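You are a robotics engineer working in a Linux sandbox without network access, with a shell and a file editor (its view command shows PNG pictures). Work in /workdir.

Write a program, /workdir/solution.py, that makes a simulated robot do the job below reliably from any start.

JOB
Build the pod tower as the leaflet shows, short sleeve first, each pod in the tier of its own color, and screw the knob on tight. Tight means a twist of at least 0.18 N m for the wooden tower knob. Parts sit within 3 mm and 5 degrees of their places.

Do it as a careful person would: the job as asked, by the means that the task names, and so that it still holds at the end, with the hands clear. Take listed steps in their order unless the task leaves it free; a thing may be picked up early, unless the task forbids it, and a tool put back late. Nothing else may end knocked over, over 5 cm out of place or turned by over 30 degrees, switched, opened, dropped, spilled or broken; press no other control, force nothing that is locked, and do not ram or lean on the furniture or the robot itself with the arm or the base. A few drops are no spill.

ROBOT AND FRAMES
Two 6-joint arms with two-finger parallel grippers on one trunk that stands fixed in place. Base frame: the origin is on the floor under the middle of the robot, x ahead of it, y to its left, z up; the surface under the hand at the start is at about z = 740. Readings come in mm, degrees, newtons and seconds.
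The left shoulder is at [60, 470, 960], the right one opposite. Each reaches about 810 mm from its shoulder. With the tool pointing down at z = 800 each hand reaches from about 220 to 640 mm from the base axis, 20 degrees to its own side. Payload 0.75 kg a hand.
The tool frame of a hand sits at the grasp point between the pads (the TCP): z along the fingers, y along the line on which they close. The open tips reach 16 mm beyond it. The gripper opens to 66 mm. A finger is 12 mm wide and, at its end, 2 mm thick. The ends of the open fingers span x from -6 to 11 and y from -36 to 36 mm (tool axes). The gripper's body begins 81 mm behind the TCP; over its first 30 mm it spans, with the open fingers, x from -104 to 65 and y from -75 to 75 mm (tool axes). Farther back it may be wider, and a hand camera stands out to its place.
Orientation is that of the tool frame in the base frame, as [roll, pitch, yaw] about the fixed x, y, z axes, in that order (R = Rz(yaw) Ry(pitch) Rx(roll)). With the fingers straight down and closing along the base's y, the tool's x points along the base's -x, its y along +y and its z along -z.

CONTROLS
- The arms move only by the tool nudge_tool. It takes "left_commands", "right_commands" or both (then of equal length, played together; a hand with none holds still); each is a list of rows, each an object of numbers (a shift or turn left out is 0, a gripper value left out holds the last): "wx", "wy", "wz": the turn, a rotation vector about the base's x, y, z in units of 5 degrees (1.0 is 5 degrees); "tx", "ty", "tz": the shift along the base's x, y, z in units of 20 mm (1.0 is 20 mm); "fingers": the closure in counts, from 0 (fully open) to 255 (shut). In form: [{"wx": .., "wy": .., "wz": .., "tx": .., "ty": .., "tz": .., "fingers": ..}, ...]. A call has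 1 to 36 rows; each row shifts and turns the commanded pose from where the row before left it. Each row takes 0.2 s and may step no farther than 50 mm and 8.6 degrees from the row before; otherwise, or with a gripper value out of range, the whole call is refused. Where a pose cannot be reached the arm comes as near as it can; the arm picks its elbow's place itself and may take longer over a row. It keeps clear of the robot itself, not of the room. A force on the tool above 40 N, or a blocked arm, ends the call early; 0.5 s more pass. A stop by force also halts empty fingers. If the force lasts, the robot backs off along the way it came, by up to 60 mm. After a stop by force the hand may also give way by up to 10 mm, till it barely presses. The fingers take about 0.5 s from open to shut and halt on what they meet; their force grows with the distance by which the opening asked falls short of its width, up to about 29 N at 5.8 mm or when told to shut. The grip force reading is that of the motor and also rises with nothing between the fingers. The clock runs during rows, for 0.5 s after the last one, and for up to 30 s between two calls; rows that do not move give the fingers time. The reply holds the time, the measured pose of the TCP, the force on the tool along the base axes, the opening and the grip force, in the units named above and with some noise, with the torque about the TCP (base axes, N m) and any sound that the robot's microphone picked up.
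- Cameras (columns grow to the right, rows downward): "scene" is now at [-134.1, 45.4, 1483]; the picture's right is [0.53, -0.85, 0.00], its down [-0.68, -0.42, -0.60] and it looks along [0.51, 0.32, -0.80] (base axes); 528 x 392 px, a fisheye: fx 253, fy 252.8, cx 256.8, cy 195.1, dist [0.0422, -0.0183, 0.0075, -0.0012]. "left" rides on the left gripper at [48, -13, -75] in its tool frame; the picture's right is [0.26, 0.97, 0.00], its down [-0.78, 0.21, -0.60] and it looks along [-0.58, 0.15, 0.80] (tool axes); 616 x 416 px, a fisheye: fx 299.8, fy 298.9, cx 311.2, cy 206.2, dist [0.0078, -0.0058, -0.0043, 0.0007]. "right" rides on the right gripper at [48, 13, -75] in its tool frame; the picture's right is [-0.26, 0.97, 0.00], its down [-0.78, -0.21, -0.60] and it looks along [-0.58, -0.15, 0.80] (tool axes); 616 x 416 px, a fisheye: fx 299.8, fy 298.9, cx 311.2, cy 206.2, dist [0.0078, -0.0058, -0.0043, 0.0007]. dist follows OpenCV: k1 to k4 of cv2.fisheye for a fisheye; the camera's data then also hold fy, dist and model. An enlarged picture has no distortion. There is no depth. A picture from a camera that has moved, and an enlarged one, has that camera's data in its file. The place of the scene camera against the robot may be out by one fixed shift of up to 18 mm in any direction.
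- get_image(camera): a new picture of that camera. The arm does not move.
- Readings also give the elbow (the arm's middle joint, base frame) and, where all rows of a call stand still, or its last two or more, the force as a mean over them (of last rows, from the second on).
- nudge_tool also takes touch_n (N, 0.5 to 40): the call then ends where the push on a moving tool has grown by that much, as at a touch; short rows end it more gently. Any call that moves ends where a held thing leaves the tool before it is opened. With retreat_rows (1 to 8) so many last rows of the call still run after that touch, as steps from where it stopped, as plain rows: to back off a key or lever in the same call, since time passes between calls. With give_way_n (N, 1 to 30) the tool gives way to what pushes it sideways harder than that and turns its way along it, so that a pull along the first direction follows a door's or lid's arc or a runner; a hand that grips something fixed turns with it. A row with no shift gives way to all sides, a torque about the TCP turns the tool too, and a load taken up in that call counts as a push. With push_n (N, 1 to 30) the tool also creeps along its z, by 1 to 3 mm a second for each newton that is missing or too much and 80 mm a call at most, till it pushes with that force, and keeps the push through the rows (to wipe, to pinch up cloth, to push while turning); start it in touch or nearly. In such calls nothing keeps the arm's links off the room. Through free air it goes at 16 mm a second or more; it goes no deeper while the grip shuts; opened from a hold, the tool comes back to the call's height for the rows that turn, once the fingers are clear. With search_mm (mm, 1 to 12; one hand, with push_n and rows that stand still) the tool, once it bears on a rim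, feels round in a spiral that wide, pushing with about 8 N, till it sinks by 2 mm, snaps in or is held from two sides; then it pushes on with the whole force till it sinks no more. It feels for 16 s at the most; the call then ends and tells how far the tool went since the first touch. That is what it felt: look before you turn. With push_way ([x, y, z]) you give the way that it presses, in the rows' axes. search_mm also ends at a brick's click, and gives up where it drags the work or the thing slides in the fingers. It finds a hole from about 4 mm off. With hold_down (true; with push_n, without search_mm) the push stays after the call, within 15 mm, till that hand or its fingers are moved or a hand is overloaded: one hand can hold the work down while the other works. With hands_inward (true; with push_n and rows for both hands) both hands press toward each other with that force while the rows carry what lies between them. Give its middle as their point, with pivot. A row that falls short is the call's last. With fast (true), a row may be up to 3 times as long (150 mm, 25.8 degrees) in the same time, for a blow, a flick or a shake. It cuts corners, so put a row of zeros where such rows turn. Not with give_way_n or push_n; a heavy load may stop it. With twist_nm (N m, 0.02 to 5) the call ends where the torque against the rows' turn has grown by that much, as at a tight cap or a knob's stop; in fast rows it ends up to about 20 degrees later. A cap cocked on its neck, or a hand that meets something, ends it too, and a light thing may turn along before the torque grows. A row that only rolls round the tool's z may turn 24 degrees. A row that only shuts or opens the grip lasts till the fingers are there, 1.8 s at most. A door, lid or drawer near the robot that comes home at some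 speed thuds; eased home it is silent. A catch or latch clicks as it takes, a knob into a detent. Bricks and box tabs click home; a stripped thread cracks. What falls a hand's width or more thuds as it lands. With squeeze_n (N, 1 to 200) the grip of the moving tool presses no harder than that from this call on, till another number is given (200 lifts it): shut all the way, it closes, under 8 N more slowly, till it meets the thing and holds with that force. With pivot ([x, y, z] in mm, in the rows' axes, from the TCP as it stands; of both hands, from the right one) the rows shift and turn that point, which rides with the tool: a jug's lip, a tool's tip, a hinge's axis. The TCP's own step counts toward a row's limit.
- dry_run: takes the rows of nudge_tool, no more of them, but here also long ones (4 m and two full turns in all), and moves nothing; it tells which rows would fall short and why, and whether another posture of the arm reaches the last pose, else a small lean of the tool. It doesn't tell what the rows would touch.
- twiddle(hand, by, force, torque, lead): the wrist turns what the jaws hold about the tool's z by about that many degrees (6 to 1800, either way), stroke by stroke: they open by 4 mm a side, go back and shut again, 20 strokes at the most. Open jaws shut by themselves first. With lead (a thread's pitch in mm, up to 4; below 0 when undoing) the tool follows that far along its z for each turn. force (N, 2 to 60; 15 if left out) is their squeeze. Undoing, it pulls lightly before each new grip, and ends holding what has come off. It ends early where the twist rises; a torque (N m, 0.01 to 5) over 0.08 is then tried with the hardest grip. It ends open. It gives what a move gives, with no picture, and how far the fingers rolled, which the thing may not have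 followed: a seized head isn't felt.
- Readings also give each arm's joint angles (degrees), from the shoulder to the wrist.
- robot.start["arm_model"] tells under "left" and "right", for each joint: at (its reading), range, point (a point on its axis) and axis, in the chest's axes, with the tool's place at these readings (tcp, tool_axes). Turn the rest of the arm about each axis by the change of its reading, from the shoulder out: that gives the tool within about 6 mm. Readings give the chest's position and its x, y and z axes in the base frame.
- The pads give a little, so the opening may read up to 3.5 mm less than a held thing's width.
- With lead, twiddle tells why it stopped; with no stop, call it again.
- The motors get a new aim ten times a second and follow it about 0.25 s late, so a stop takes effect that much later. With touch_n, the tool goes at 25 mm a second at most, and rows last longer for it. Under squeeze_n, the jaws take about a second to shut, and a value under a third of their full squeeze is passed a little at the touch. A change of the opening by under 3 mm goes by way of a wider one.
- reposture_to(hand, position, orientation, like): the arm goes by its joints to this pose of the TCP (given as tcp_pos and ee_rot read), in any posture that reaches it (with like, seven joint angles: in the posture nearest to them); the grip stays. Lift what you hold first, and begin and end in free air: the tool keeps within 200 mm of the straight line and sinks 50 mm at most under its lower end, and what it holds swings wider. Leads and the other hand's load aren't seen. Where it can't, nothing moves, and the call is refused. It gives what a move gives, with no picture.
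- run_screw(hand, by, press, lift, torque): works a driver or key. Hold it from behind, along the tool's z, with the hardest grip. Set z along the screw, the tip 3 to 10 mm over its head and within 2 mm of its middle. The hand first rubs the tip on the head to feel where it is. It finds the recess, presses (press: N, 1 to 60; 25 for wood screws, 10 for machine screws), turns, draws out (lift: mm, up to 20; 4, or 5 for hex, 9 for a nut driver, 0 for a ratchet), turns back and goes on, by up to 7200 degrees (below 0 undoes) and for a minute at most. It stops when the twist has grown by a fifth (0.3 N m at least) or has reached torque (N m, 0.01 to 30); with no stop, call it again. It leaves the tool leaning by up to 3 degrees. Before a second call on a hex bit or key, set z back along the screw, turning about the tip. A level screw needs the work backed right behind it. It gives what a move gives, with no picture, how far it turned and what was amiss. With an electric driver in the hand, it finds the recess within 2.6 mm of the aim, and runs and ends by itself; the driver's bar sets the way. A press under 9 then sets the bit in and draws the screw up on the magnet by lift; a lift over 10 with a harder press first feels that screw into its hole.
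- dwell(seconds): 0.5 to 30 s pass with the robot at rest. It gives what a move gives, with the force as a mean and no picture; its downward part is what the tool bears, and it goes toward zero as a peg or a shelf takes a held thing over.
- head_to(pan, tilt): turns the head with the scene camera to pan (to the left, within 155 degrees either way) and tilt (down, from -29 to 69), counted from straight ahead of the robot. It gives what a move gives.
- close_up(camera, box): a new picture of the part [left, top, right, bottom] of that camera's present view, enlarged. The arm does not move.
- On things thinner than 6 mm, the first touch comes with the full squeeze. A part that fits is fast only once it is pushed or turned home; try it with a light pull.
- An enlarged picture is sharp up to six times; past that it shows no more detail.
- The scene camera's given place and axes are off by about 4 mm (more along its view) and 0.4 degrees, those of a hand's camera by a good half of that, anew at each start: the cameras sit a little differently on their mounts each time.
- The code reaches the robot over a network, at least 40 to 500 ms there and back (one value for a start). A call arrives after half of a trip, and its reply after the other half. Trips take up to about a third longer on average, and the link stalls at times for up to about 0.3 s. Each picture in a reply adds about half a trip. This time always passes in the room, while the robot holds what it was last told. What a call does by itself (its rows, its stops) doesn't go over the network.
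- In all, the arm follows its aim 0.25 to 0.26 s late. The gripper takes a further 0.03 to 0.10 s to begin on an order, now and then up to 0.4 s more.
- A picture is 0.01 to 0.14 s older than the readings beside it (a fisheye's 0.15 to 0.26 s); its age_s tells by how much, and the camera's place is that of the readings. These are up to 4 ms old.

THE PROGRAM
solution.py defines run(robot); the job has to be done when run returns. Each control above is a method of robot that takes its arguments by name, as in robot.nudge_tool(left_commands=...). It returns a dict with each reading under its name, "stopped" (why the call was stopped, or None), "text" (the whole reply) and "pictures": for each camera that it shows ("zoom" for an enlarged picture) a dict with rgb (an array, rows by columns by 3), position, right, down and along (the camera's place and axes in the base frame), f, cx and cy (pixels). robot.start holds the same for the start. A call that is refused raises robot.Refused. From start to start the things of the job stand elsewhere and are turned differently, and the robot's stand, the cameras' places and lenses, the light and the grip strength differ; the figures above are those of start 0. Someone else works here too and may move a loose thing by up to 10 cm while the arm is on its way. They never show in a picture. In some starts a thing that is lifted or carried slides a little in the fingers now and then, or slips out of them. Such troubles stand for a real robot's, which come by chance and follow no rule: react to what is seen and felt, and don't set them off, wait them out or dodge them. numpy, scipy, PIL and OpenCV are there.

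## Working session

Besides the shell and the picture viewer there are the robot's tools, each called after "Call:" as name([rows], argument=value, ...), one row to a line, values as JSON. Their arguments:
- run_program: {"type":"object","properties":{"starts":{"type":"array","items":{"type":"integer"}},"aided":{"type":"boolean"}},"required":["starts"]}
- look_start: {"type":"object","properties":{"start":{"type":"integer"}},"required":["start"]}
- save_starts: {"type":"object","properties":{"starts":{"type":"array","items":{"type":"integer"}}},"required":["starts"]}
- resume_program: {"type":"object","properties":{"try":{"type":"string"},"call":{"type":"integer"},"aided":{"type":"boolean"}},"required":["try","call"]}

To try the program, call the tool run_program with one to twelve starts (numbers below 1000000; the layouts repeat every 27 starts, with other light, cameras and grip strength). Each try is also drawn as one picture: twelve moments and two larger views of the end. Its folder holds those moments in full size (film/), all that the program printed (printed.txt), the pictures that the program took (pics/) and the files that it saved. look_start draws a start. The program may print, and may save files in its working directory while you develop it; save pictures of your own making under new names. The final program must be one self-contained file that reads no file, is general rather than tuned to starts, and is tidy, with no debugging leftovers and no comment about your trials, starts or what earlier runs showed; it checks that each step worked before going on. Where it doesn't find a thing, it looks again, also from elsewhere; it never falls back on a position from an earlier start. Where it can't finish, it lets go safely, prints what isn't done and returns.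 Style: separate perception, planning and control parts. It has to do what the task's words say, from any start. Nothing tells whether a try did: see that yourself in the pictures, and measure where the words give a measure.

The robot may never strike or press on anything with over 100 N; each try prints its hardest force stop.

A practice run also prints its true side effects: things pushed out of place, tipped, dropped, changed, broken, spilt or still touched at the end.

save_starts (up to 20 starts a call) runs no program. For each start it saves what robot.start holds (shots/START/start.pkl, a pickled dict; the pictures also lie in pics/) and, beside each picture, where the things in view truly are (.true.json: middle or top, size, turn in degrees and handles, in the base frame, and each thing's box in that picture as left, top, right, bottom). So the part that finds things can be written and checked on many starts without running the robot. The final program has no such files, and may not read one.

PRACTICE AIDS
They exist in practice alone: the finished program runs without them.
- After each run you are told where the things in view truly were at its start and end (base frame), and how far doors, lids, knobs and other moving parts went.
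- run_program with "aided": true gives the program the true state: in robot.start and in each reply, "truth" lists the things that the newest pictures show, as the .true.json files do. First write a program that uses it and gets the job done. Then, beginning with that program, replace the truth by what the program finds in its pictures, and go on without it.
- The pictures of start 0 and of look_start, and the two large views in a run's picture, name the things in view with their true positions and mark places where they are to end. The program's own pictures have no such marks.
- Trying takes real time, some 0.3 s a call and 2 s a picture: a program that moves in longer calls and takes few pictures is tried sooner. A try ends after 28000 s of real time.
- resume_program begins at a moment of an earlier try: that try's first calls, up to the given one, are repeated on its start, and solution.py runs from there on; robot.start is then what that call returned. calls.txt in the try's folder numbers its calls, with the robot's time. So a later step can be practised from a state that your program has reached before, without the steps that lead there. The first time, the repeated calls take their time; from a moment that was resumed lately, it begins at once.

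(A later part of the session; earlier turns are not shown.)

Call:
run_program(starts=[1,2,3,4,5,6], aided=true)

```text
start 1: the program ran to its end; ended at 998 s after 538 calls; force stops 0; side effects: none; picture: runs/025_start1/film.png
truly, at the start (base frame, mm): pod tower foot middle [494.0, -200.0, 824.0], turned 83.0 degrees; short spacer sleeve middle [442.0, -30.0, 754.0], turned -104.0 degrees; red tower tier middle [581.0, -30.0, 752.0], turned 108.0 degrees; dark roast pod middle [492.0, 215.0, 762.0], turned -119.0 degrees; dark roast pod middle [379.0, -487.0, 762.0], turned -125.0 degrees; dark roast pod middle [493.0, -553.0, 762.0], turned -13.0 degrees; dark roast pod middle [392.0, 187.0, 762.0], turned -59.0 degrees; long spacer sleeve middle [351.0, -258.0, 767.0], turned -143.0 degrees; green tower tier middle [577.0, -414.0, 752.0], turned 4.0 degrees; decaf pod middle [665.0, -290.0, 762.0], turned 142.0 degrees; decaf pod middle [352.0, -4.0, 762.0], turned -35.0 degrees; decaf pod middle [553.0, 106.0, 762.0], turned -103.0 degrees; decaf pod middle [376.0, -369.0, 762.0], turned -98.0 degrees; brass ferrule middle [600.0, -170.0, 746.0], turned 127.0 degrees; wooden tower knob middle [303.0, -147.0, 757.0], turned 117.0 degrees; whole shallot middle [372.0, -651.0, 755.0], turned -20.0 degrees
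truly, at the end (base frame, mm): pod tower foot middle [366.0, -131.0, 824.0], turned 80.0 degrees; red tower tier middle [366.0, -131.0, 794.0], turned 80.0 degrees; dark roast pod middle [326.0, -159.0, 782.0], turned 129.0 degrees; dark roast pod middle [406.0, -103.0, 782.0], turned -93.0 degrees; dark roast pod middle [394.0, -170.0, 782.0], turned -102.0 degrees; dark roast pod middle [339.0, -92.0, 782.0], turned 158.0 degrees; long spacer sleeve middle [366.0, -131.0, 833.0], turned 43.0 degrees; green tower tier middle [367.0, -132.0, 872.0], turned 79.0 degrees; decaf pod middle [327.0, -160.0, 860.0], turned -22.0 degrees; decaf pod middle [340.0, -92.0, 860.0], turned -47.0 degrees; decaf pod middle [394.0, -172.0, 860.0], turned -175.0 degrees; decaf pod middle [407.0, -106.0, 860.0], turned -113.0 degrees; brass ferrule middle [366.0, -132.0, 890.0], turned 163.0 degrees; wooden tower knob middle [366.0, -131.0, 913.0], turned -106.0 degrees; whole shallot middle [372.0, -651.0, 755.0], turned -20.0 degrees; rosemary carton middle [520.0, -645.0, 751.0], turned -5.0 degrees
truly, parts that move: brown mailer left inner wall turns from 90 (shut) to 0 (open) degrees: 0 at the start, 0 to 0 on the way, 0 at the end
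Setback: could not line up the short sleeve.
The tower is built and the knob is tight.

start 2: the program ran to its end; ended at 807 s after 356 calls; force stops 0; side effects: tower tier1 is still touched; picture: runs/025_start2/film.png
truly, at the start (base frame, mm): pod tower foot middle [458.0, 22.0, 824.0], turned -146.0 degrees; short spacer sleeve middle [496.0, -113.0, 754.0], turned -164.0 degrees; red tower tier middle [584.0, 225.0, 752.0], turned 5.0 degrees; dark roast pod middle [367.0, 366.0, 762.0], turned -7.0 degrees; dark roast pod middle [316.0, -254.0, 762.0], turned 172.0 degrees; dark roast pod middle [514.0, -409.0, 762.0], turned -95.0 degrees; dark roast pod middle [467.0, 274.0, 762.0], turned -34.0 degrees; long spacer sleeve middle [406.0, 218.0, 767.0], turned -104.0 degrees; green tower tier middle [667.0, -253.0, 752.0], turned 0.0 degrees; decaf pod middle [427.0, -373.0, 762.0], turned -152.0 degrees; decaf pod middle [625.0, 18.0, 762.0], turned -45.0 degrees; decaf pod middle [310.0, 53.0, 762.0], turned 155.0 degrees; decaf pod middle [550.0, -275.0, 762.0], turned 170.0 degrees; brass ferrule middle [393.0, -111.0, 746.0], turned 57.0 degrees; wooden tower knob middle [596.0, -92.0, 757.0], turned -157.0 degrees; whole shallot middle [372.0, -501.0, 755.0], turned -20.0 degrees
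truly, at the end (base frame, mm): pod tower foot middle [382.0, 86.0, 824.0], turned -150.0 degrees; red tower tier middle [382.0, 86.0, 794.0], turned 30.0 degrees; dark roast pod middle [428.0, 74.0, 782.0], turned 7.0 degrees; dark roast pod middle [368.0, 40.0, 782.0], turned -26.0 degrees; dark roast pod middle [335.0, 99.0, 782.0], turned 70.0 degrees; dark roast pod middle [394.0, 132.0, 782.0], turned -9.0 degrees; long spacer sleeve middle [382.0, 86.0, 833.0], turned -84.0 degrees; green tower tier middle [274.0, -545.0, 1065.0], turned -3.0 degrees; decaf pod middle [427.0, -373.0, 762.0], turned -152.0 degrees; decaf pod middle [625.0, 18.0, 762.0], turned -45.0 degrees; decaf pod middle [319.0, 221.0, 762.0], turned -175.0 degrees; decaf pod middle [550.0, -275.0, 762.0], turned 170.0 degrees; brass ferrule middle [393.0, -111.0, 746.0], turned 57.0 degrees; wooden tower knob middle [596.0, -92.0, 757.0], turned -157.0 degrees; whole shallot middle [372.0, -501.0, 755.0], turned -20.0 degrees; brown mailer left front ear middle [343.0, -684.0, 741.0], turned to -0.0 degrees (shut 90.0, open 0.0)
truly, parts that move: brown mailer left front ear turns from 90 (shut) to 0 (open) degrees: -0 at the start, -0 to -0 on the way, -0 at the end
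Setback: could not line up the short sleeve.
Setback: could not find the tower where it was.
Setback: could not find the tower where it was.
Setback: could not find the tower where it was.
Setback: could not find the tower where it was.
Setback: could not find the tower where it was.
Setback: could not find the tower where it was.
Not done: found no place to put the green tier down.

start 3: the program ran to its end; ended at 1356 s after 615 calls; force stops 0; side effects: none; picture: runs/025_start3/film.png
truly, at the start (base frame, mm): pod tower foot middle [412.0, 56.0, 824.0], turned -83.0 degrees; short spacer sleeve middle [270.0, 112.0, 754.0], turned 174.0 degrees; red tower tier middle [524.0, 223.0, 752.0], turned -82.0 degrees; dark roast pod middle [313.0, 238.0, 762.0], turned -137.0 degrees; dark roast pod middle [355.0, -335.0, 762.0], turned -74.0 degrees; dark roast pod middle [345.0, -259.0, 762.0], turned -45.0 degrees; dark roast pod middle [555.0, 340.0, 762.0], turned 59.0 degrees; long spacer sleeve middle [358.0, -102.0, 767.0], turned -43.0 degrees; green tower tier middle [500.0, -116.0, 752.0], turned -88.0 degrees; decaf pod middle [278.0, -158.0, 762.0], turned -78.0 degrees; decaf pod middle [404.0, 288.0, 762.0], turned -156.0 degrees; decaf pod middle [405.0, 210.0, 762.0], turned -31.0 degrees; decaf pod middle [444.0, -276.0, 762.0], turned 174.0 degrees; brass ferrule middle [280.0, -32.0, 746.0], turned -26.0 degrees; wooden tower knob middle [531.0, -278.0, 757.0], turned 176.0 degrees; leaflet middle [745.0, 43.0, 873.0], turned -81.0 degrees
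truly, at the end (base frame, mm): pod tower foot middle [412.0, 56.0, 824.0], turned -83.0 degrees; red tower tier middle [412.0, 56.0, 794.0], turned -173.0 degrees; dark roast pod middle [382.0, 18.0, 782.0], turned 64.0 degrees; dark roast pod middle [450.0, 26.0, 782.0], turned 84.0 degrees; dark roast pod middle [374.0, 85.0, 782.0], turned 172.0 degrees; dark roast pod middle [441.0, 93.0, 782.0], turned 32.0 degrees; long spacer sleeve middle [413.0, 56.0, 833.0], turned -151.0 degrees; green tower tier middle [412.0, 56.0, 872.0], turned -83.0 degrees; decaf pod middle [450.0, 26.0, 860.0], turned -175.0 degrees; decaf pod middle [374.0, 86.0, 860.0], turned 32.0 degrees; decaf pod middle [441.0, 95.0, 860.0], turned -23.0 degrees; decaf pod middle [382.0, 18.0, 860.0], turned -179.0 degrees; brass ferrule middle [412.0, 56.0, 890.0], turned -64.0 degrees; wooden tower knob middle [412.0, 56.0, 913.0], turned 5.0 degrees; whole shallot middle [322.0, -451.0, 755.0], turned -20.0 degrees; brown mailer left front ear middle [293.0, -634.0, 741.0], turned to -0.0 degrees (shut 90.0, open 0.0)
truly, parts that move: brown mailer left front ear turns from 90 (shut) to 0 (open) degrees: -0 at the start, -0 to -0 on the way, -0 at the end
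Setback: could not move freely.
Setback: could not line up the short sleeve.
Setback: could not grip the red pod.
Setback: could not line up the knob.
The tower is built and the knob is tight.

start 4: the program ran to its end; ended at 867 s after 460 calls; force stops 2, the hardest at 55 N; side effects: none; picture: runs/025_start4/film.png
truly, at the start (base frame, mm): pod tower foot middle [490.0, -8.0, 824.0], turned -88.0 degrees; short spacer sleeve middle [411.0, -118.0, 754.0], turned 171.0 degrees; red tower tier middle [598.0, 205.0, 752.0], turned 148.0 degrees; dark roast pod middle [539.0, 378.0, 762.0], turned 178.0 degrees; dark roast pod middle [416.0, -284.0, 762.0], turned 88.0 degrees; dark roast pod middle [568.0, -114.0, 762.0], turned -5.0 degrees; dark roast pod middle [332.0, 191.0, 762.0], turned -48.0 degrees; long spacer sleeve middle [315.0, 10.0, 767.0], turned -33.0 degrees; green tower tier middle [547.0, -307.0, 752.0], turned -157.0 degrees; decaf pod middle [330.0, -215.0, 762.0], turned -117.0 degrees; decaf pod middle [443.0, 319.0, 762.0], turned 39.0 degrees; decaf pod middle [608.0, 2.0, 762.0], turned -65.0 degrees; decaf pod middle [397.0, -351.0, 762.0], turned 11.0 degrees; brass ferrule middle [363.0, -48.0, 746.0], turned -102.0 degrees; wooden tower knob middle [455.0, 199.0, 757.0], turned 30.0 degrees; whole shallot middle [372.0, -501.0, 755.0], turned -20.0 degrees
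truly, at the end (base frame, mm): pod tower foot middle [412.0, 92.0, 824.0], turned -87.0 degrees; red tower tier middle [413.0, 91.0, 794.0], turned 93.0 degrees; dark roast pod middle [445.0, 126.0, 782.0], turned -164.0 degrees; dark roast pod middle [381.0, 56.0, 782.0], turned -118.0 degrees; dark roast pod middle [447.0, 59.0, 782.0], turned 59.0 degrees; dark roast pod middle [376.0, 123.0, 782.0], turned 0.0 degrees; green tower tier middle [412.0, 92.0, 872.0], turned -1.0 degrees; decaf pod middle [445.0, 58.0, 860.0], turned 45.0 degrees; decaf pod middle [379.0, 57.0, 860.0], turned -12.0 degrees; decaf pod middle [378.0, 125.0, 860.0], turned -69.0 degrees; decaf pod middle [405.0, -212.0, 762.0], turned -37.0 degrees; brass ferrule middle [363.0, -48.0, 746.0], turned -102.0 degrees; wooden tower knob middle [424.0, 270.0, 755.0], turned 23.0 degrees; whole shallot middle [372.0, -501.0, 755.0], turned -20.0 degrees; brown mailer left front ear middle [343.0, -684.0, 741.0], turned to -0.0 degrees (shut 90.0, open 0.0); brown mailer left inner wall middle [443.0, -611.0, 741.0], turned to 0.0 degrees (shut 90.0, open 0.0)
truly, parts that move: brown mailer left front ear turns from 90 (shut) to 0 (open) degrees: -0 at the start, -0 to -0 on the way, -0 at the end; brown mailer left inner wall turns from 90 (shut) to 0 (open) degrees: 0 at the start, 0 to 0 on the way, 0 at the end
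Setback: the knob is no longer where it was.
Setback: could not slide the red tier down the post.
Setback: could not slide the red tier down the post.
Setback: the red pod is no longer where it was.
Setback: could not line up the long sleeve.
Setback: could not find the tower where it was.
Setback: could not find the tower where it was.
Setback: the green pod slipped out of the fingers.
Setback: found no way to move the green pod.
Setback: found no way to move the green pod.
Setback: found no way to move the green pod.
Setback: found no way to move the green pod.
Setback: found no way to move the green pod.
Setback: found no way to move the green pod.
Setback: found no way to move the green pod.
Setback: found no way to move the green pod.
Not done: found no way to move the green pod.

start 5: the program ran to its end; ended at 1455 s after 662 calls; force stops 1, the hardest at 48 N; side effects: none; picture: runs/025_start5/film.png
truly, at the start (base frame, mm): pod tower foot middle [571.0, -15.0, 824.0], turned 58.0 degrees; short spacer sleeve middle [453.0, 61.0, 754.0], turned 66.0 degrees; red tower tier middle [546.0, 215.0, 752.0], turned -87.0 degrees; dark roast pod middle [338.0, 140.0, 762.0], turned 161.0 degrees; dark roast pod middle [486.0, -362.0, 762.0], turned -5.0 degrees; dark roast pod middle [397.0, -406.0, 762.0], turned -87.0 degrees; dark roast pod middle [393.0, -55.0, 762.0], turned -149.0 degrees; long spacer sleeve middle [454.0, -92.0, 767.0], turned -149.0 degrees; green tower tier middle [584.0, -225.0, 752.0], turned 63.0 degrees; decaf pod middle [314.0, -222.0, 762.0], turned 10.0 degrees; decaf pod middle [379.0, 386.0, 762.0], turned 123.0 degrees; decaf pod middle [364.0, 272.0, 762.0], turned 113.0 degrees; decaf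 pod middle [431.0, -172.0, 762.0], turned 27.0 degrees; brass ferrule middle [399.0, -276.0, 746.0], turned 34.0 degrees; wooden tower knob middle [350.0, 32.0, 757.0], turned 88.0 degrees; whole shallot middle [372.0, -501.0, 755.0], turned -20.0 degrees
truly, at the end (base frame, mm): pod tower foot middle [418.0, 55.0, 824.0], turned 53.0 degrees; red tower tier middle [419.0, 55.0, 794.0], turned -128.0 degrees; dark roast pod middle [413.0, 101.0, 782.0], turned -27.0 degrees; dark roast pod middle [425.0, 8.0, 782.0], turned -159.0 degrees; dark roast pod middle [372.0, 48.0, 782.0], turned 40.0 degrees; dark roast pod middle [466.0, 60.0, 782.0], turned 113.0 degrees; long spacer sleeve middle [418.0, 55.0, 833.0], turned 163.0 degrees; green tower tier middle [418.0, 55.0, 872.0], turned 53.0 degrees; decaf pod middle [466.0, 63.0, 860.0], turned -130.0 degrees; decaf pod middle [411.0, 103.0, 860.0], turned 56.0 degrees; decaf pod middle [371.0, 49.0, 860.0], turned 92.0 degrees; decaf pod middle [424.0, 8.0, 860.0], turned -97.0 degrees; brass ferrule middle [418.0, 55.0, 890.0], turned -78.0 degrees; wooden tower knob middle [418.0, 55.0, 913.0], turned 168.0 degrees; whole shallot middle [372.0, -501.0, 755.0], turned -20.0 degrees; brown mailer left front ear middle [343.0, -684.0, 741.0], turned to -0.0 degrees (shut 90.0, open 0.0)
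truly, parts that move: brown mailer left front ear turns from 90 (shut) to 0 (open) degrees: -0 at the start, -0 to -0 on the way, -0 at the end
Setback: the short sleeve is no longer where it was.
Setback: could not slide the red tier down the post.
Setback: could not catch the thread with the knob.
The tower is built and the knob is tight.

start 6: the program ran to its end; ended at 583 s after 307 calls; force stops 0; side effects: none; picture: runs/025_start6/film.png
truly, at the start (base frame, mm): pod tower foot middle [603.0, 44.0, 824.0], turned -82.0 degrees; short spacer sleeve middle [487.0, 234.0, 754.0], turned 162.0 degrees; red tower tier middle [679.0, 221.0, 752.0], turned -87.0 degrees; dark roast pod middle [414.0, 240.0, 762.0], turned -170.0 degrees; dark roast pod middle [692.0, -77.0, 762.0], turned -144.0 degrees; dark roast pod middle [485.0, -204.0, 762.0], turned 71.0 degrees; dark roast pod middle [460.0, 420.0, 762.0], turned -91.0 degrees; long spacer sleeve middle [562.0, 290.0, 767.0], turned 121.0 degrees; green tower tier middle [685.0, -192.0, 752.0], turned -1.0 degrees; decaf pod middle [470.0, -50.0, 762.0], turned -159.0 degrees; decaf pod middle [620.0, 356.0, 762.0], turned -43.0 degrees; decaf pod middle [522.0, 160.0, 762.0], turned 99.0 degrees; decaf pod middle [490.0, -292.0, 762.0], turned -35.0 degrees; brass ferrule middle [376.0, -75.0, 746.0], turned 113.0 degrees; wooden tower knob middle [393.0, -154.0, 757.0], turned 135.0 degrees
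truly, at the end (base frame, mm): pod tower foot middle [460.0, 145.0, 824.0], turned -80.0 degrees; red tower tier middle [460.0, 145.0, 794.0], turned -81.0 degrees; dark roast pod middle [431.0, 106.0, 782.0], turned 2.0 degrees; dark roast pod middle [692.0, -77.0, 762.0], turned -144.0 degrees; dark roast pod middle [499.0, 116.0, 782.0], turned -175.0 degrees; dark roast pod middle [489.0, 183.0, 782.0], turned -81.0 degrees; long spacer sleeve middle [562.0, 290.0, 767.0], turned 121.0 degrees; green tower tier middle [685.0, -192.0, 752.0], turned -1.0 degrees; decaf pod middle [470.0, -50.0, 762.0], turned -159.0 degrees; decaf pod middle [620.0, 356.0, 762.0], turned -43.0 degrees; decaf pod middle [422.0, 342.0, 762.0], turned -22.0 degrees; decaf pod middle [490.0, -292.0, 762.0], turned -35.0 degrees; brass ferrule middle [376.0, -75.0, 746.0], turned 113.0 degrees; wooden tower knob middle [527.0, 367.0, 757.0], turned 85.0 degrees; whole shallot middle [472.0, -450.0, 755.0], turned -20.0 degrees; brown mailer left front ear middle [443.0, -634.0, 741.0], turned to -0.0 degrees (shut 90.0, open 0.0)
truly, parts that move: brown mailer left front ear turns from 90 (shut) to 0 (open) degrees: -0 at the start, -0 to -0 on the way, -0 at the end
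Setback: the green pod is no longer where it was.
Setback: the knob slipped out of the fingers.
Setback: could not find the tower where it was.
Setback: could not find the tower where it was.
Setback: could not find the tower where it was.
Setback: found no way to move the red pod.
Setback: found no way to move the red pod.
Setback: found no way to move the red pod.
Setback: found no way to move the red pod.
Setback: found no way to move the red pod.
Setback: found no way to move the red pod.
Setback: found no way to move the red pod.
Setback: found no way to move the red pod.
Not done: found no way to move the red pod.
```

```bash
cd /workdir; tail -qn1 runs/025_start*/log.txt; ls -la --time-style=full-iso runs/025_start*/log.txt | cut -c40-; grep -A200 "pick T(ferrule" runs/025_start1/log.txt | cut -c1-150 | head -70
```

```text
 538   998 END real 1640 cpu 67
 356   805 END real 1225 cpu 62
 615  1354 END real 2052 cpu 77
 460   834 END real 1458 cpu 136
 662  1453 END real 2228 cpu 78
 307   566 END real 899 cpu 69
23 22:07:17.675525994 +0000 runs/025_start1/log.txt
23 21:59:52.201890626 +0000 runs/025_start2/log.txt
23 22:13:39.555229185 +0000 runs/025_start3/log.txt
23 22:03:45.987207491 +0000 runs/025_start4/log.txt
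23 22:17:09.835236871 +0000 runs/025_start5/log.txt
23 21:54:26.870366338 +0000 runs/025_start6/log.txt
 410   747 pick T(ferrule@[ 597.2 -168.8  740. ] tilt20 cost0.2 Pl(right post [ 364.5 -129.7  884. ] rel0))
 413   755   sight_part ferrule@[ 597.2 -168.8  740. ] => 0.91 moved [ 2.6  0.6 -1.7] err [-0.2  1.8 -1.7] 
 415   758   settle  => True miss [-0.4  0.2  0.6] 
 416   760   fingers  => 26.7 
 417   762 place Pl(right post [ 364.5 -129.7  884. ] rel0)
 423   769   sight_load  => 0.96 moved [-0.7 -0.2 -0.9] turned [ 0.   1.5 -0. ] err [-1.6  0.9 -1. ] lean 1.8/0 
 423   769   sight_tower  => 0.65 tip moved [-0.8  0.5  1.9] yaw 0.9 err [-2.3 -0.3  1.9] yaw 0.9 
 428   774   glide  => True miss [ 0.4 -0.1 -0.7] 
 429   775   lower  => True miss [-0.3  0.8  0.2] F [1.2, 0.8, 1.6] 
 430   775   sight_load  => 0.96 moved [-0.1 -0.2  0.3] turned [ 0.  -3.2 -0. ] err [-1.   1.4 -1.1] lean 4.2/3 
 431   777   lower  => True miss [0.  1.  0.6] F [-0.3, -0.8, 0.1] 
 438   785   seating  => 0.88 moved [-0.4 -0.1 -1. ] yaw 0.0 err [-1.  0. -1.] 
 438   785 survey  => tower 14 loose 1 missing [] | foot err [-1.6 -0.8  0. ] yaw 0.2 skews ['-0.2/0.0', '-0.3/0.0'] 
 438   785 pick T(knob@[ 459.7 -342.2  740. ] tilt0 cost0.2 Pl(right thread [ 364.4 -129.8  896. ] rel0))
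 441   791   sight_part knob@[ 459.7 -342.2  740. ] => 0.89 moved [ 1.3  0.8 -0.9] err [ 0.9  0.6 -0.9] 
 443   795   settle  => True miss [-0.1  0.3 -0.2] 
 444   796   fingers  => 32.3 
 445   798 place Pl(right thread [ 364.4 -129.8  896. ] rel0)
 451   808   sight_load  => 0.78 moved [ 0.8  1.1 -1.1] turned [ 0.1 -0.1 -0. ] err [-1.3 -0.4  0.7] 
 451   808   sight_tower  => 0.55 tip moved [ 0.5 -1.   1.8] yaw 0.2 err [-1.1 -1.8  1.8] yaw 0.4 
 456   814   glide  => True miss [-0.3 -0.2 -0.2] 
 457   815   lower  => True miss [-0.1  0.6  0.2] F [-0.1, -0.3, 1.3] 
 458   815   sight_load  => 0.87 moved [0.  0.2 0. ] turned [-0. -0.  0.] err [-1.5 -0.5  0.9] 
 458   815   catch_thread right [ 364.8 -130.8  910.8]
 460   824     stroke  => True twist 0.04 q5 159 z 930.9 
 461   824     sight_load  => 0.87 moved [-0.3  0.2 -0.3] turned [ 0.3 -0.5 -0. ] err [-1.  -1.2  0.6] 
 461   824   turn_knob right knob@[ 365.  -130.3  901.6]
 466   838     sight_part knob@[ 365.  -130.3  901.6] => 0.75 moved [-0.7  0.2 -0.5] err [-1.7 -1.   0.1] 
 468   840     settle  => True miss [-0.1 -0.1 -0.7] 
 469   841     fingers  => 32.5 
 471   851     stroke  => True twist 0.07 q5 160 z 931.2 
 476   864     sight_part knob@[ 364.3 -130.   901.1] => 0.83 moved [-0.1  0.  -1.1] err [-0.9 -1.  -0. ] 
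 477   865     settle  => True miss [-0.4  0.4 -1. ] 
 478   866     fingers  => 32.5 
 480   875     stroke  => True twist 0.02 q5 159 z 929.3 
 485   888     sight_part knob@[ 364.2 -130.   900. ] => 0.80 moved [-0.1 -0.1 -0.8] err [-0.9 -1.2  0.1] 
 490   892     settle  => True miss [0.4 0.2 0.2] 
 491   894     fingers  => 32.3 
 493   903     stroke  => True twist 0.05 q5 159 z 929.6 
 498   916     sight_part knob@[ 364.1 -130.2  899.1] => 0.70 moved [-0.1  0.1 -0.7] err [-1.  -1.1  0.4] 
 501   919     settle  => True miss [ 0.5 -0.3  0.5] 
 502   920     fingers  => 32.2 
 504   929     stroke  => True twist 0.03 q5 160 z 929.4 
 509   943     sight_part knob@[ 364.  -130.1  898.4] => 0.81 moved [ 0.1 -0.2 -1. ] err [-1.  -1.3  0.4] 
 510   944     settle  => True miss [-0.4 -0.4  0.5] 
 511   945     fingers  => 32.3 
 513   954     stroke  => True twist 0.04 q5 159 z 928.5 
 518   968     sight_part knob@[ 364.  -130.3  897.4] => 0.82 moved [ 0.1  0.1 -0.7] err [-0.9 -1.2 -0.2] 
 520   970     settle  => True miss [ 0.6  0.1 -1.5] 
 521   971     fingers  => 32.3 
 522   979       STOP stopped in row 35 (right hand): the torque grew by the amount asked; the commanded pose is now the measured one
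 522   979     stroke  => False twist -0.24 q5 107 z 926.1 
 523   980       creep q5 106.6 twist 0.18
 524   981       creep q5 106.9 twist 0.29
 525   982       creep q5 107.9 twist 0.31
 526   983       creep q5 109.3 twist 0.31
 527   985       creep q5 111.1 twist 0.32
 528   986       creep q5 112.7 twist 0.36
 529   987       creep q5 113.0 twist 0.30
 530   988       creep q5 115.0 twist 0.36
 531   989       creep q5 115.4 twist 0.31
 531   989     tighten  => True twist 0.31 q5 115 z 926.2 
 538   998   seating  => 0.77 moved [-0.1  0.2 -0.5] yaw 0.0 err [-1.  -0.9 -0.5] 
 538   998 survey  => tower 15 loose 0 missing [] | foot err [-0.9 -1.1  0. ] yaw -0.4 skews ['-0.5/0.0', '-0.7/-1.0'] 
 538   998 END real 1640 cpu 67
```

```bash
cd /workdir && grep -h -B3 "SETBACK" runs/025_start[1235]/log.txt | cut -c1-170 | grep -v "^--" | awk '!/find the tower/ || c++<2' | head -80; grep -h "STOP\|NOTE\|REFUSED\|NAN" runs/025_start*/log.txt | cut -c1-200
```

```text
  96   226   sight_load  => 0.84 moved [ 0.  -0.4 -0.9] turned [ 0.1  2.  -0.1] err [-1.2 -0.2 -0.8] lean 1.9/0 
  96   226   sight_tower  => 0.65 tip moved [0.3 1.4 0.7] yaw -0.2 err [-1.7  1.   0.7] yaw 0.2 lean 0.6/0 
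 107   236   glide  => False miss [-0.2 -0.  -2.2] 
 107   236   SETBACK could not line up the short sleeve
 111   289   sight_load  => 0.86 moved [-0.1 -0.8 -2.1] turned [-0.1  1.6  0. ] err [ 1.5 -0.7  0.4] lean 1.4/0 
 111   289   sight_tower  => 0.86 tip moved [-0.2  0.3 -0.5] yaw 0.1 err [ 0.3 -1.1 -0.5] yaw 0.1 
 122   303   glide  => False miss [ 0.3 -0.9 -3.7] 
 122   303   SETBACK could not line up the short sleeve
 154   365 place Pl(left post [382.4  84.4 782. ] rel10)
 156   372   sight_load  => 0.72 moved [-0.9  0.1  0. ] turned [-0.2 -0.4  0.1] err [ 0.6 -2.6  0.9] yaw 0.2 
 156   372   sight_tower  => 0.00 tip moved [-6. -6.  0.] yaw 0.0 err [-5.6 -7.6 -0. ] yaw 0.0 
 156   372   SETBACK could not find the tower where it was
 160   380 place Pl(left post [382.5  84.4 782. ] rel10)
 162   390   sight_load  => 0.74 moved [-0.2 -0.1  0.1] turned [ 0.2  0.2 -0.1] err [ 0.7 -2.1  1.4] yaw 0.3 lean 0.6/1 
 162   390   sight_tower  => 0.00 tip moved [-6. -6.  0.] yaw 0.0 err [-5.5 -7.6 -0. ] yaw 0.1 
 162   390   SETBACK could not find the tower where it was
 166   398 place Pl(left post [382.5  84.3 782. ] rel10)
 168   408   sight_load  => 0.73 moved [ 0.4 -0.2 -0.1] turned [ 0.1  0.  -0. ] err [ 1.  -1.7  0.5] yaw -0.6 lean 0.6/1 
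 168   408   sight_tower  => 0.00 tip moved [-6. -6.  0.] yaw 0.0 err [-5.5 -7.6 -0. ] yaw -0.0 
 338   755 place Pl(right post [383.   84.8 860. ] rel0)
 340   762   sight_load  => 0.76 moved [ 0.3 -0.6  0.6] turned [ 0.2  1.6 -0.1] err [ 1.2 -1.6  0. ] yaw -0.4 lean 1.1/1 
 340   762   sight_tower  => 0.00 tip moved [-6. -6.  0.] yaw 0.0 err [-5.  -7.2 -0. ] yaw 0.1 
 344   770 place Pl(right post [383.1  84.8 860. ] rel0)
 346   780   sight_load  => 0.75 moved [-0.4  0.3 -0.9] turned [-0.3 -1.6 -0.3] err [ 0.3 -1.3  0.2] yaw -0.2 lean 1.2/1 
 346   780   sight_tower  => 0.00 tip moved [-6. -6.  0.] yaw 0.0 err [-4.9 -7.2 -0. ] yaw 0.2 
 350   788 place Pl(right post [383.1  84.8 860. ] rel0)
 352   797   sight_load  => 0.77 moved [ 0.   0.1 -0.5] turned [-0.1 -0.  -0. ] err [-0.  -1.1  1.2] yaw -0.4 lean 0.8/1 
 352   797   sight_tower  => 0.00 tip moved [-6. -6.  0.] yaw 0.0 err [-4.9 -7.2 -0. ] yaw 0.2 
  81   263 choose_site  => Site([410.8  57.5 740. ] None []) 
  81   263 pick T(short sleeve@[269.2 113.  740. ] tilt40 cost1.9 Pl(left post [410.8  57.5 754. ] rel40))
  83   274   NOTE left hand out of reach, approached as far as the arm can row 24 (row 24: the arm would meet the robot's body; short by 8.0 mm and 1.0 degrees)
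  83   274   SETBACK could not move freely
 102   312   sight_load  => 0.85 moved [-1.6  0.1 -0.6] turned [-0.   2.1 -0. ] err [-1.   4.2 -0.4] lean 2.2/0 
 102   312   sight_tower  => 0.88 tip moved [ 0.3 -0.1 -0.9] yaw 0.2 err [-1.   1.4 -0.9] yaw 0.6 
 113   324   glide  => False miss [ 0.3  0.5 -2.1] 
 113   324   SETBACK could not line up the short sleeve
 166   430 pick T(red pod@[ 355.5 -333.   740. ] tilt30 cost1.0 Pl(right tier [381.9  19.7 759. ] rel6))
 169   444   sight_part red pod@[ 355.5 -333.   740. ] => 0.75 moved [0.1 0.3 0.4] err [0.6 2.3 0.4] 
 179   456   settle  => False miss [ 0.3 -0.6 -0.2] 
 182   461   SETBACK could not grip the red pod
 482  1063   sight_load  => 0.94 moved [ 0.5  0.3 -2.3] turned [0.  0.5 0. ] err [-1.3  1.3  0.6] lean 0.7/0 
 482  1063   sight_tower  => 0.76 tip moved [-0.9 -0.9  2.4] yaw -0.2 err [-1.5  1.1  2.4] yaw 1.1 
 493  1075   glide  => False miss [ 0.9 -0.7 -2.5] 
 493  1075   SETBACK could not line up the knob
  92   260 choose_site  => Site([385.  75. 740.] right ['short sleeve']) 
  92   260 pick T(short sleeve@[448.9  61.3 740. ] tilt10 cost0.0 Pl(left table [520. 340. 740.] rel0))
  95   270   sight_part short sleeve@[448.9  61.3 740. ] => 0.00 moved [9.4 5.2 0. ] err [64.3 -1.5  0. ] 
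  95   270   SETBACK the short sleeve is no longer where it was
 180   442   sight_load  => 0.69 moved [0.5 0.1 0.3] turned [-0.1 -0.1 -0. ] err [-2.9  0.6  0.4] yaw 0.5 lean 0.7/1 
 181   446     STOP stopped in row 10 (left hand): the force on the tool passed its limit at 48 N (the readings are from after the stop); the commanded pose is now the me
 181   446   lower  => False miss [ 0.8 -1.  84. ] F [-2.5, 2.2, 3.4] 
 181   446   SETBACK could not slide the red tier down the post
 524  1131   catch_thread left [415.6  56.  910.1]
 526  1141     stroke  => True twist -0.01 q5 -160 z 943.3 
 527  1141     sight_load  => 0.88 moved [ 0.1 -0.3 -0.2] turned [ 0.  -0.4  0. ] err [-2.8  1.   0. ] lean 1.0/1 
 527  1141     SETBACK could not catch the thread with the knob
 522   979       STOP stopped in row 35 (right hand): the torque grew by the amount asked; the commanded pose is now the measured one
  83   274   NOTE left hand out of reach, approached as far as the arm can row 24 (row 24: the arm would meet the robot's body; short by 8.0 mm and 1.0 degrees)
 597  1327       STOP stopped in row 34 (left hand): the torque grew by the amount asked; the commanded pose is now the measured one
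 120   269     STOP stopped in row 10 (left hand): the force on the tool passed its limit at 44 N (the readings are from after the stop); the commanded pose is now the measured one
 138   302     STOP stopped in row 8 (left hand): the force on the tool passed its limit at 55 N (the readings are from after the stop); the commanded pose is now the measured one
 412   779   STOP stopped in row 13 (right hand): the held thing left the tool; the commanded pose is now the measured one
 412   779   NOTE heard thud
 181   446     STOP stopped in row 10 (left hand): the force on the tool passed its limit at 48 N (the readings are from after the stop); the commanded pose is now the measured one
 646  1431       STOP stopped in row 17 (left hand): the torque grew by the amount asked; the commanded pose is now the measured one
 117   274   STOP stopped in row 36 (left hand): the held thing left the tool; the commanded pose is now the measured one
 117   274   NOTE heard thud
```

```bash
cd /workdir && ls && wc -l dev/src/* && cat mk.sh && ls dev && ls -d */ | head -50
```

```text
dev
lst.py
m1.png
m2.png
m3.png
mk.sh
mont.py
pics
runs
shots
solution.py
start0
tile.py
   17 dev/src/00_head.py
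  235 dev/src/10_geometry.py
  239 dev/src/20_parts.py
  188 dev/src/30_edges.py
  149 dev/src/35_find.py
   63 dev/src/40_calib.py
  222 dev/src/45_world.py
  297 dev/src/50_plan.py
  123 dev/src/55_site.py
  147 dev/src/60_arm.py
  392 dev/src/70_build.py
 2072 total
#!/bin/bash
# mk.sh [extra python line]  -> development solution ; mk.sh final -> plain
cd /workdir
if [ "$1" = final ]; then cat dev/src/*.py > solution.py; else cat dev/src/*.py dev/dbg.py > solution.py; echo "$1" >> solution.py; fi
python -c "import ast;ast.parse(open('solution.py').read())" && wc -l solution.py
an1.py
an2.py
an3.py
an4.py
base.py
cal22.py
dbg.py
dl.py
e1.py
e2.py
e3.py
e4.py
lib.py
src
v1.py
v2.py
v3.py
v4.py
v5.py
v6.py
v7.py
v8.py
v9.py
x1.py
x2.py
x3.py
x4.py
x5.py
dev/
pics/
runs/
shots/
start0/
```

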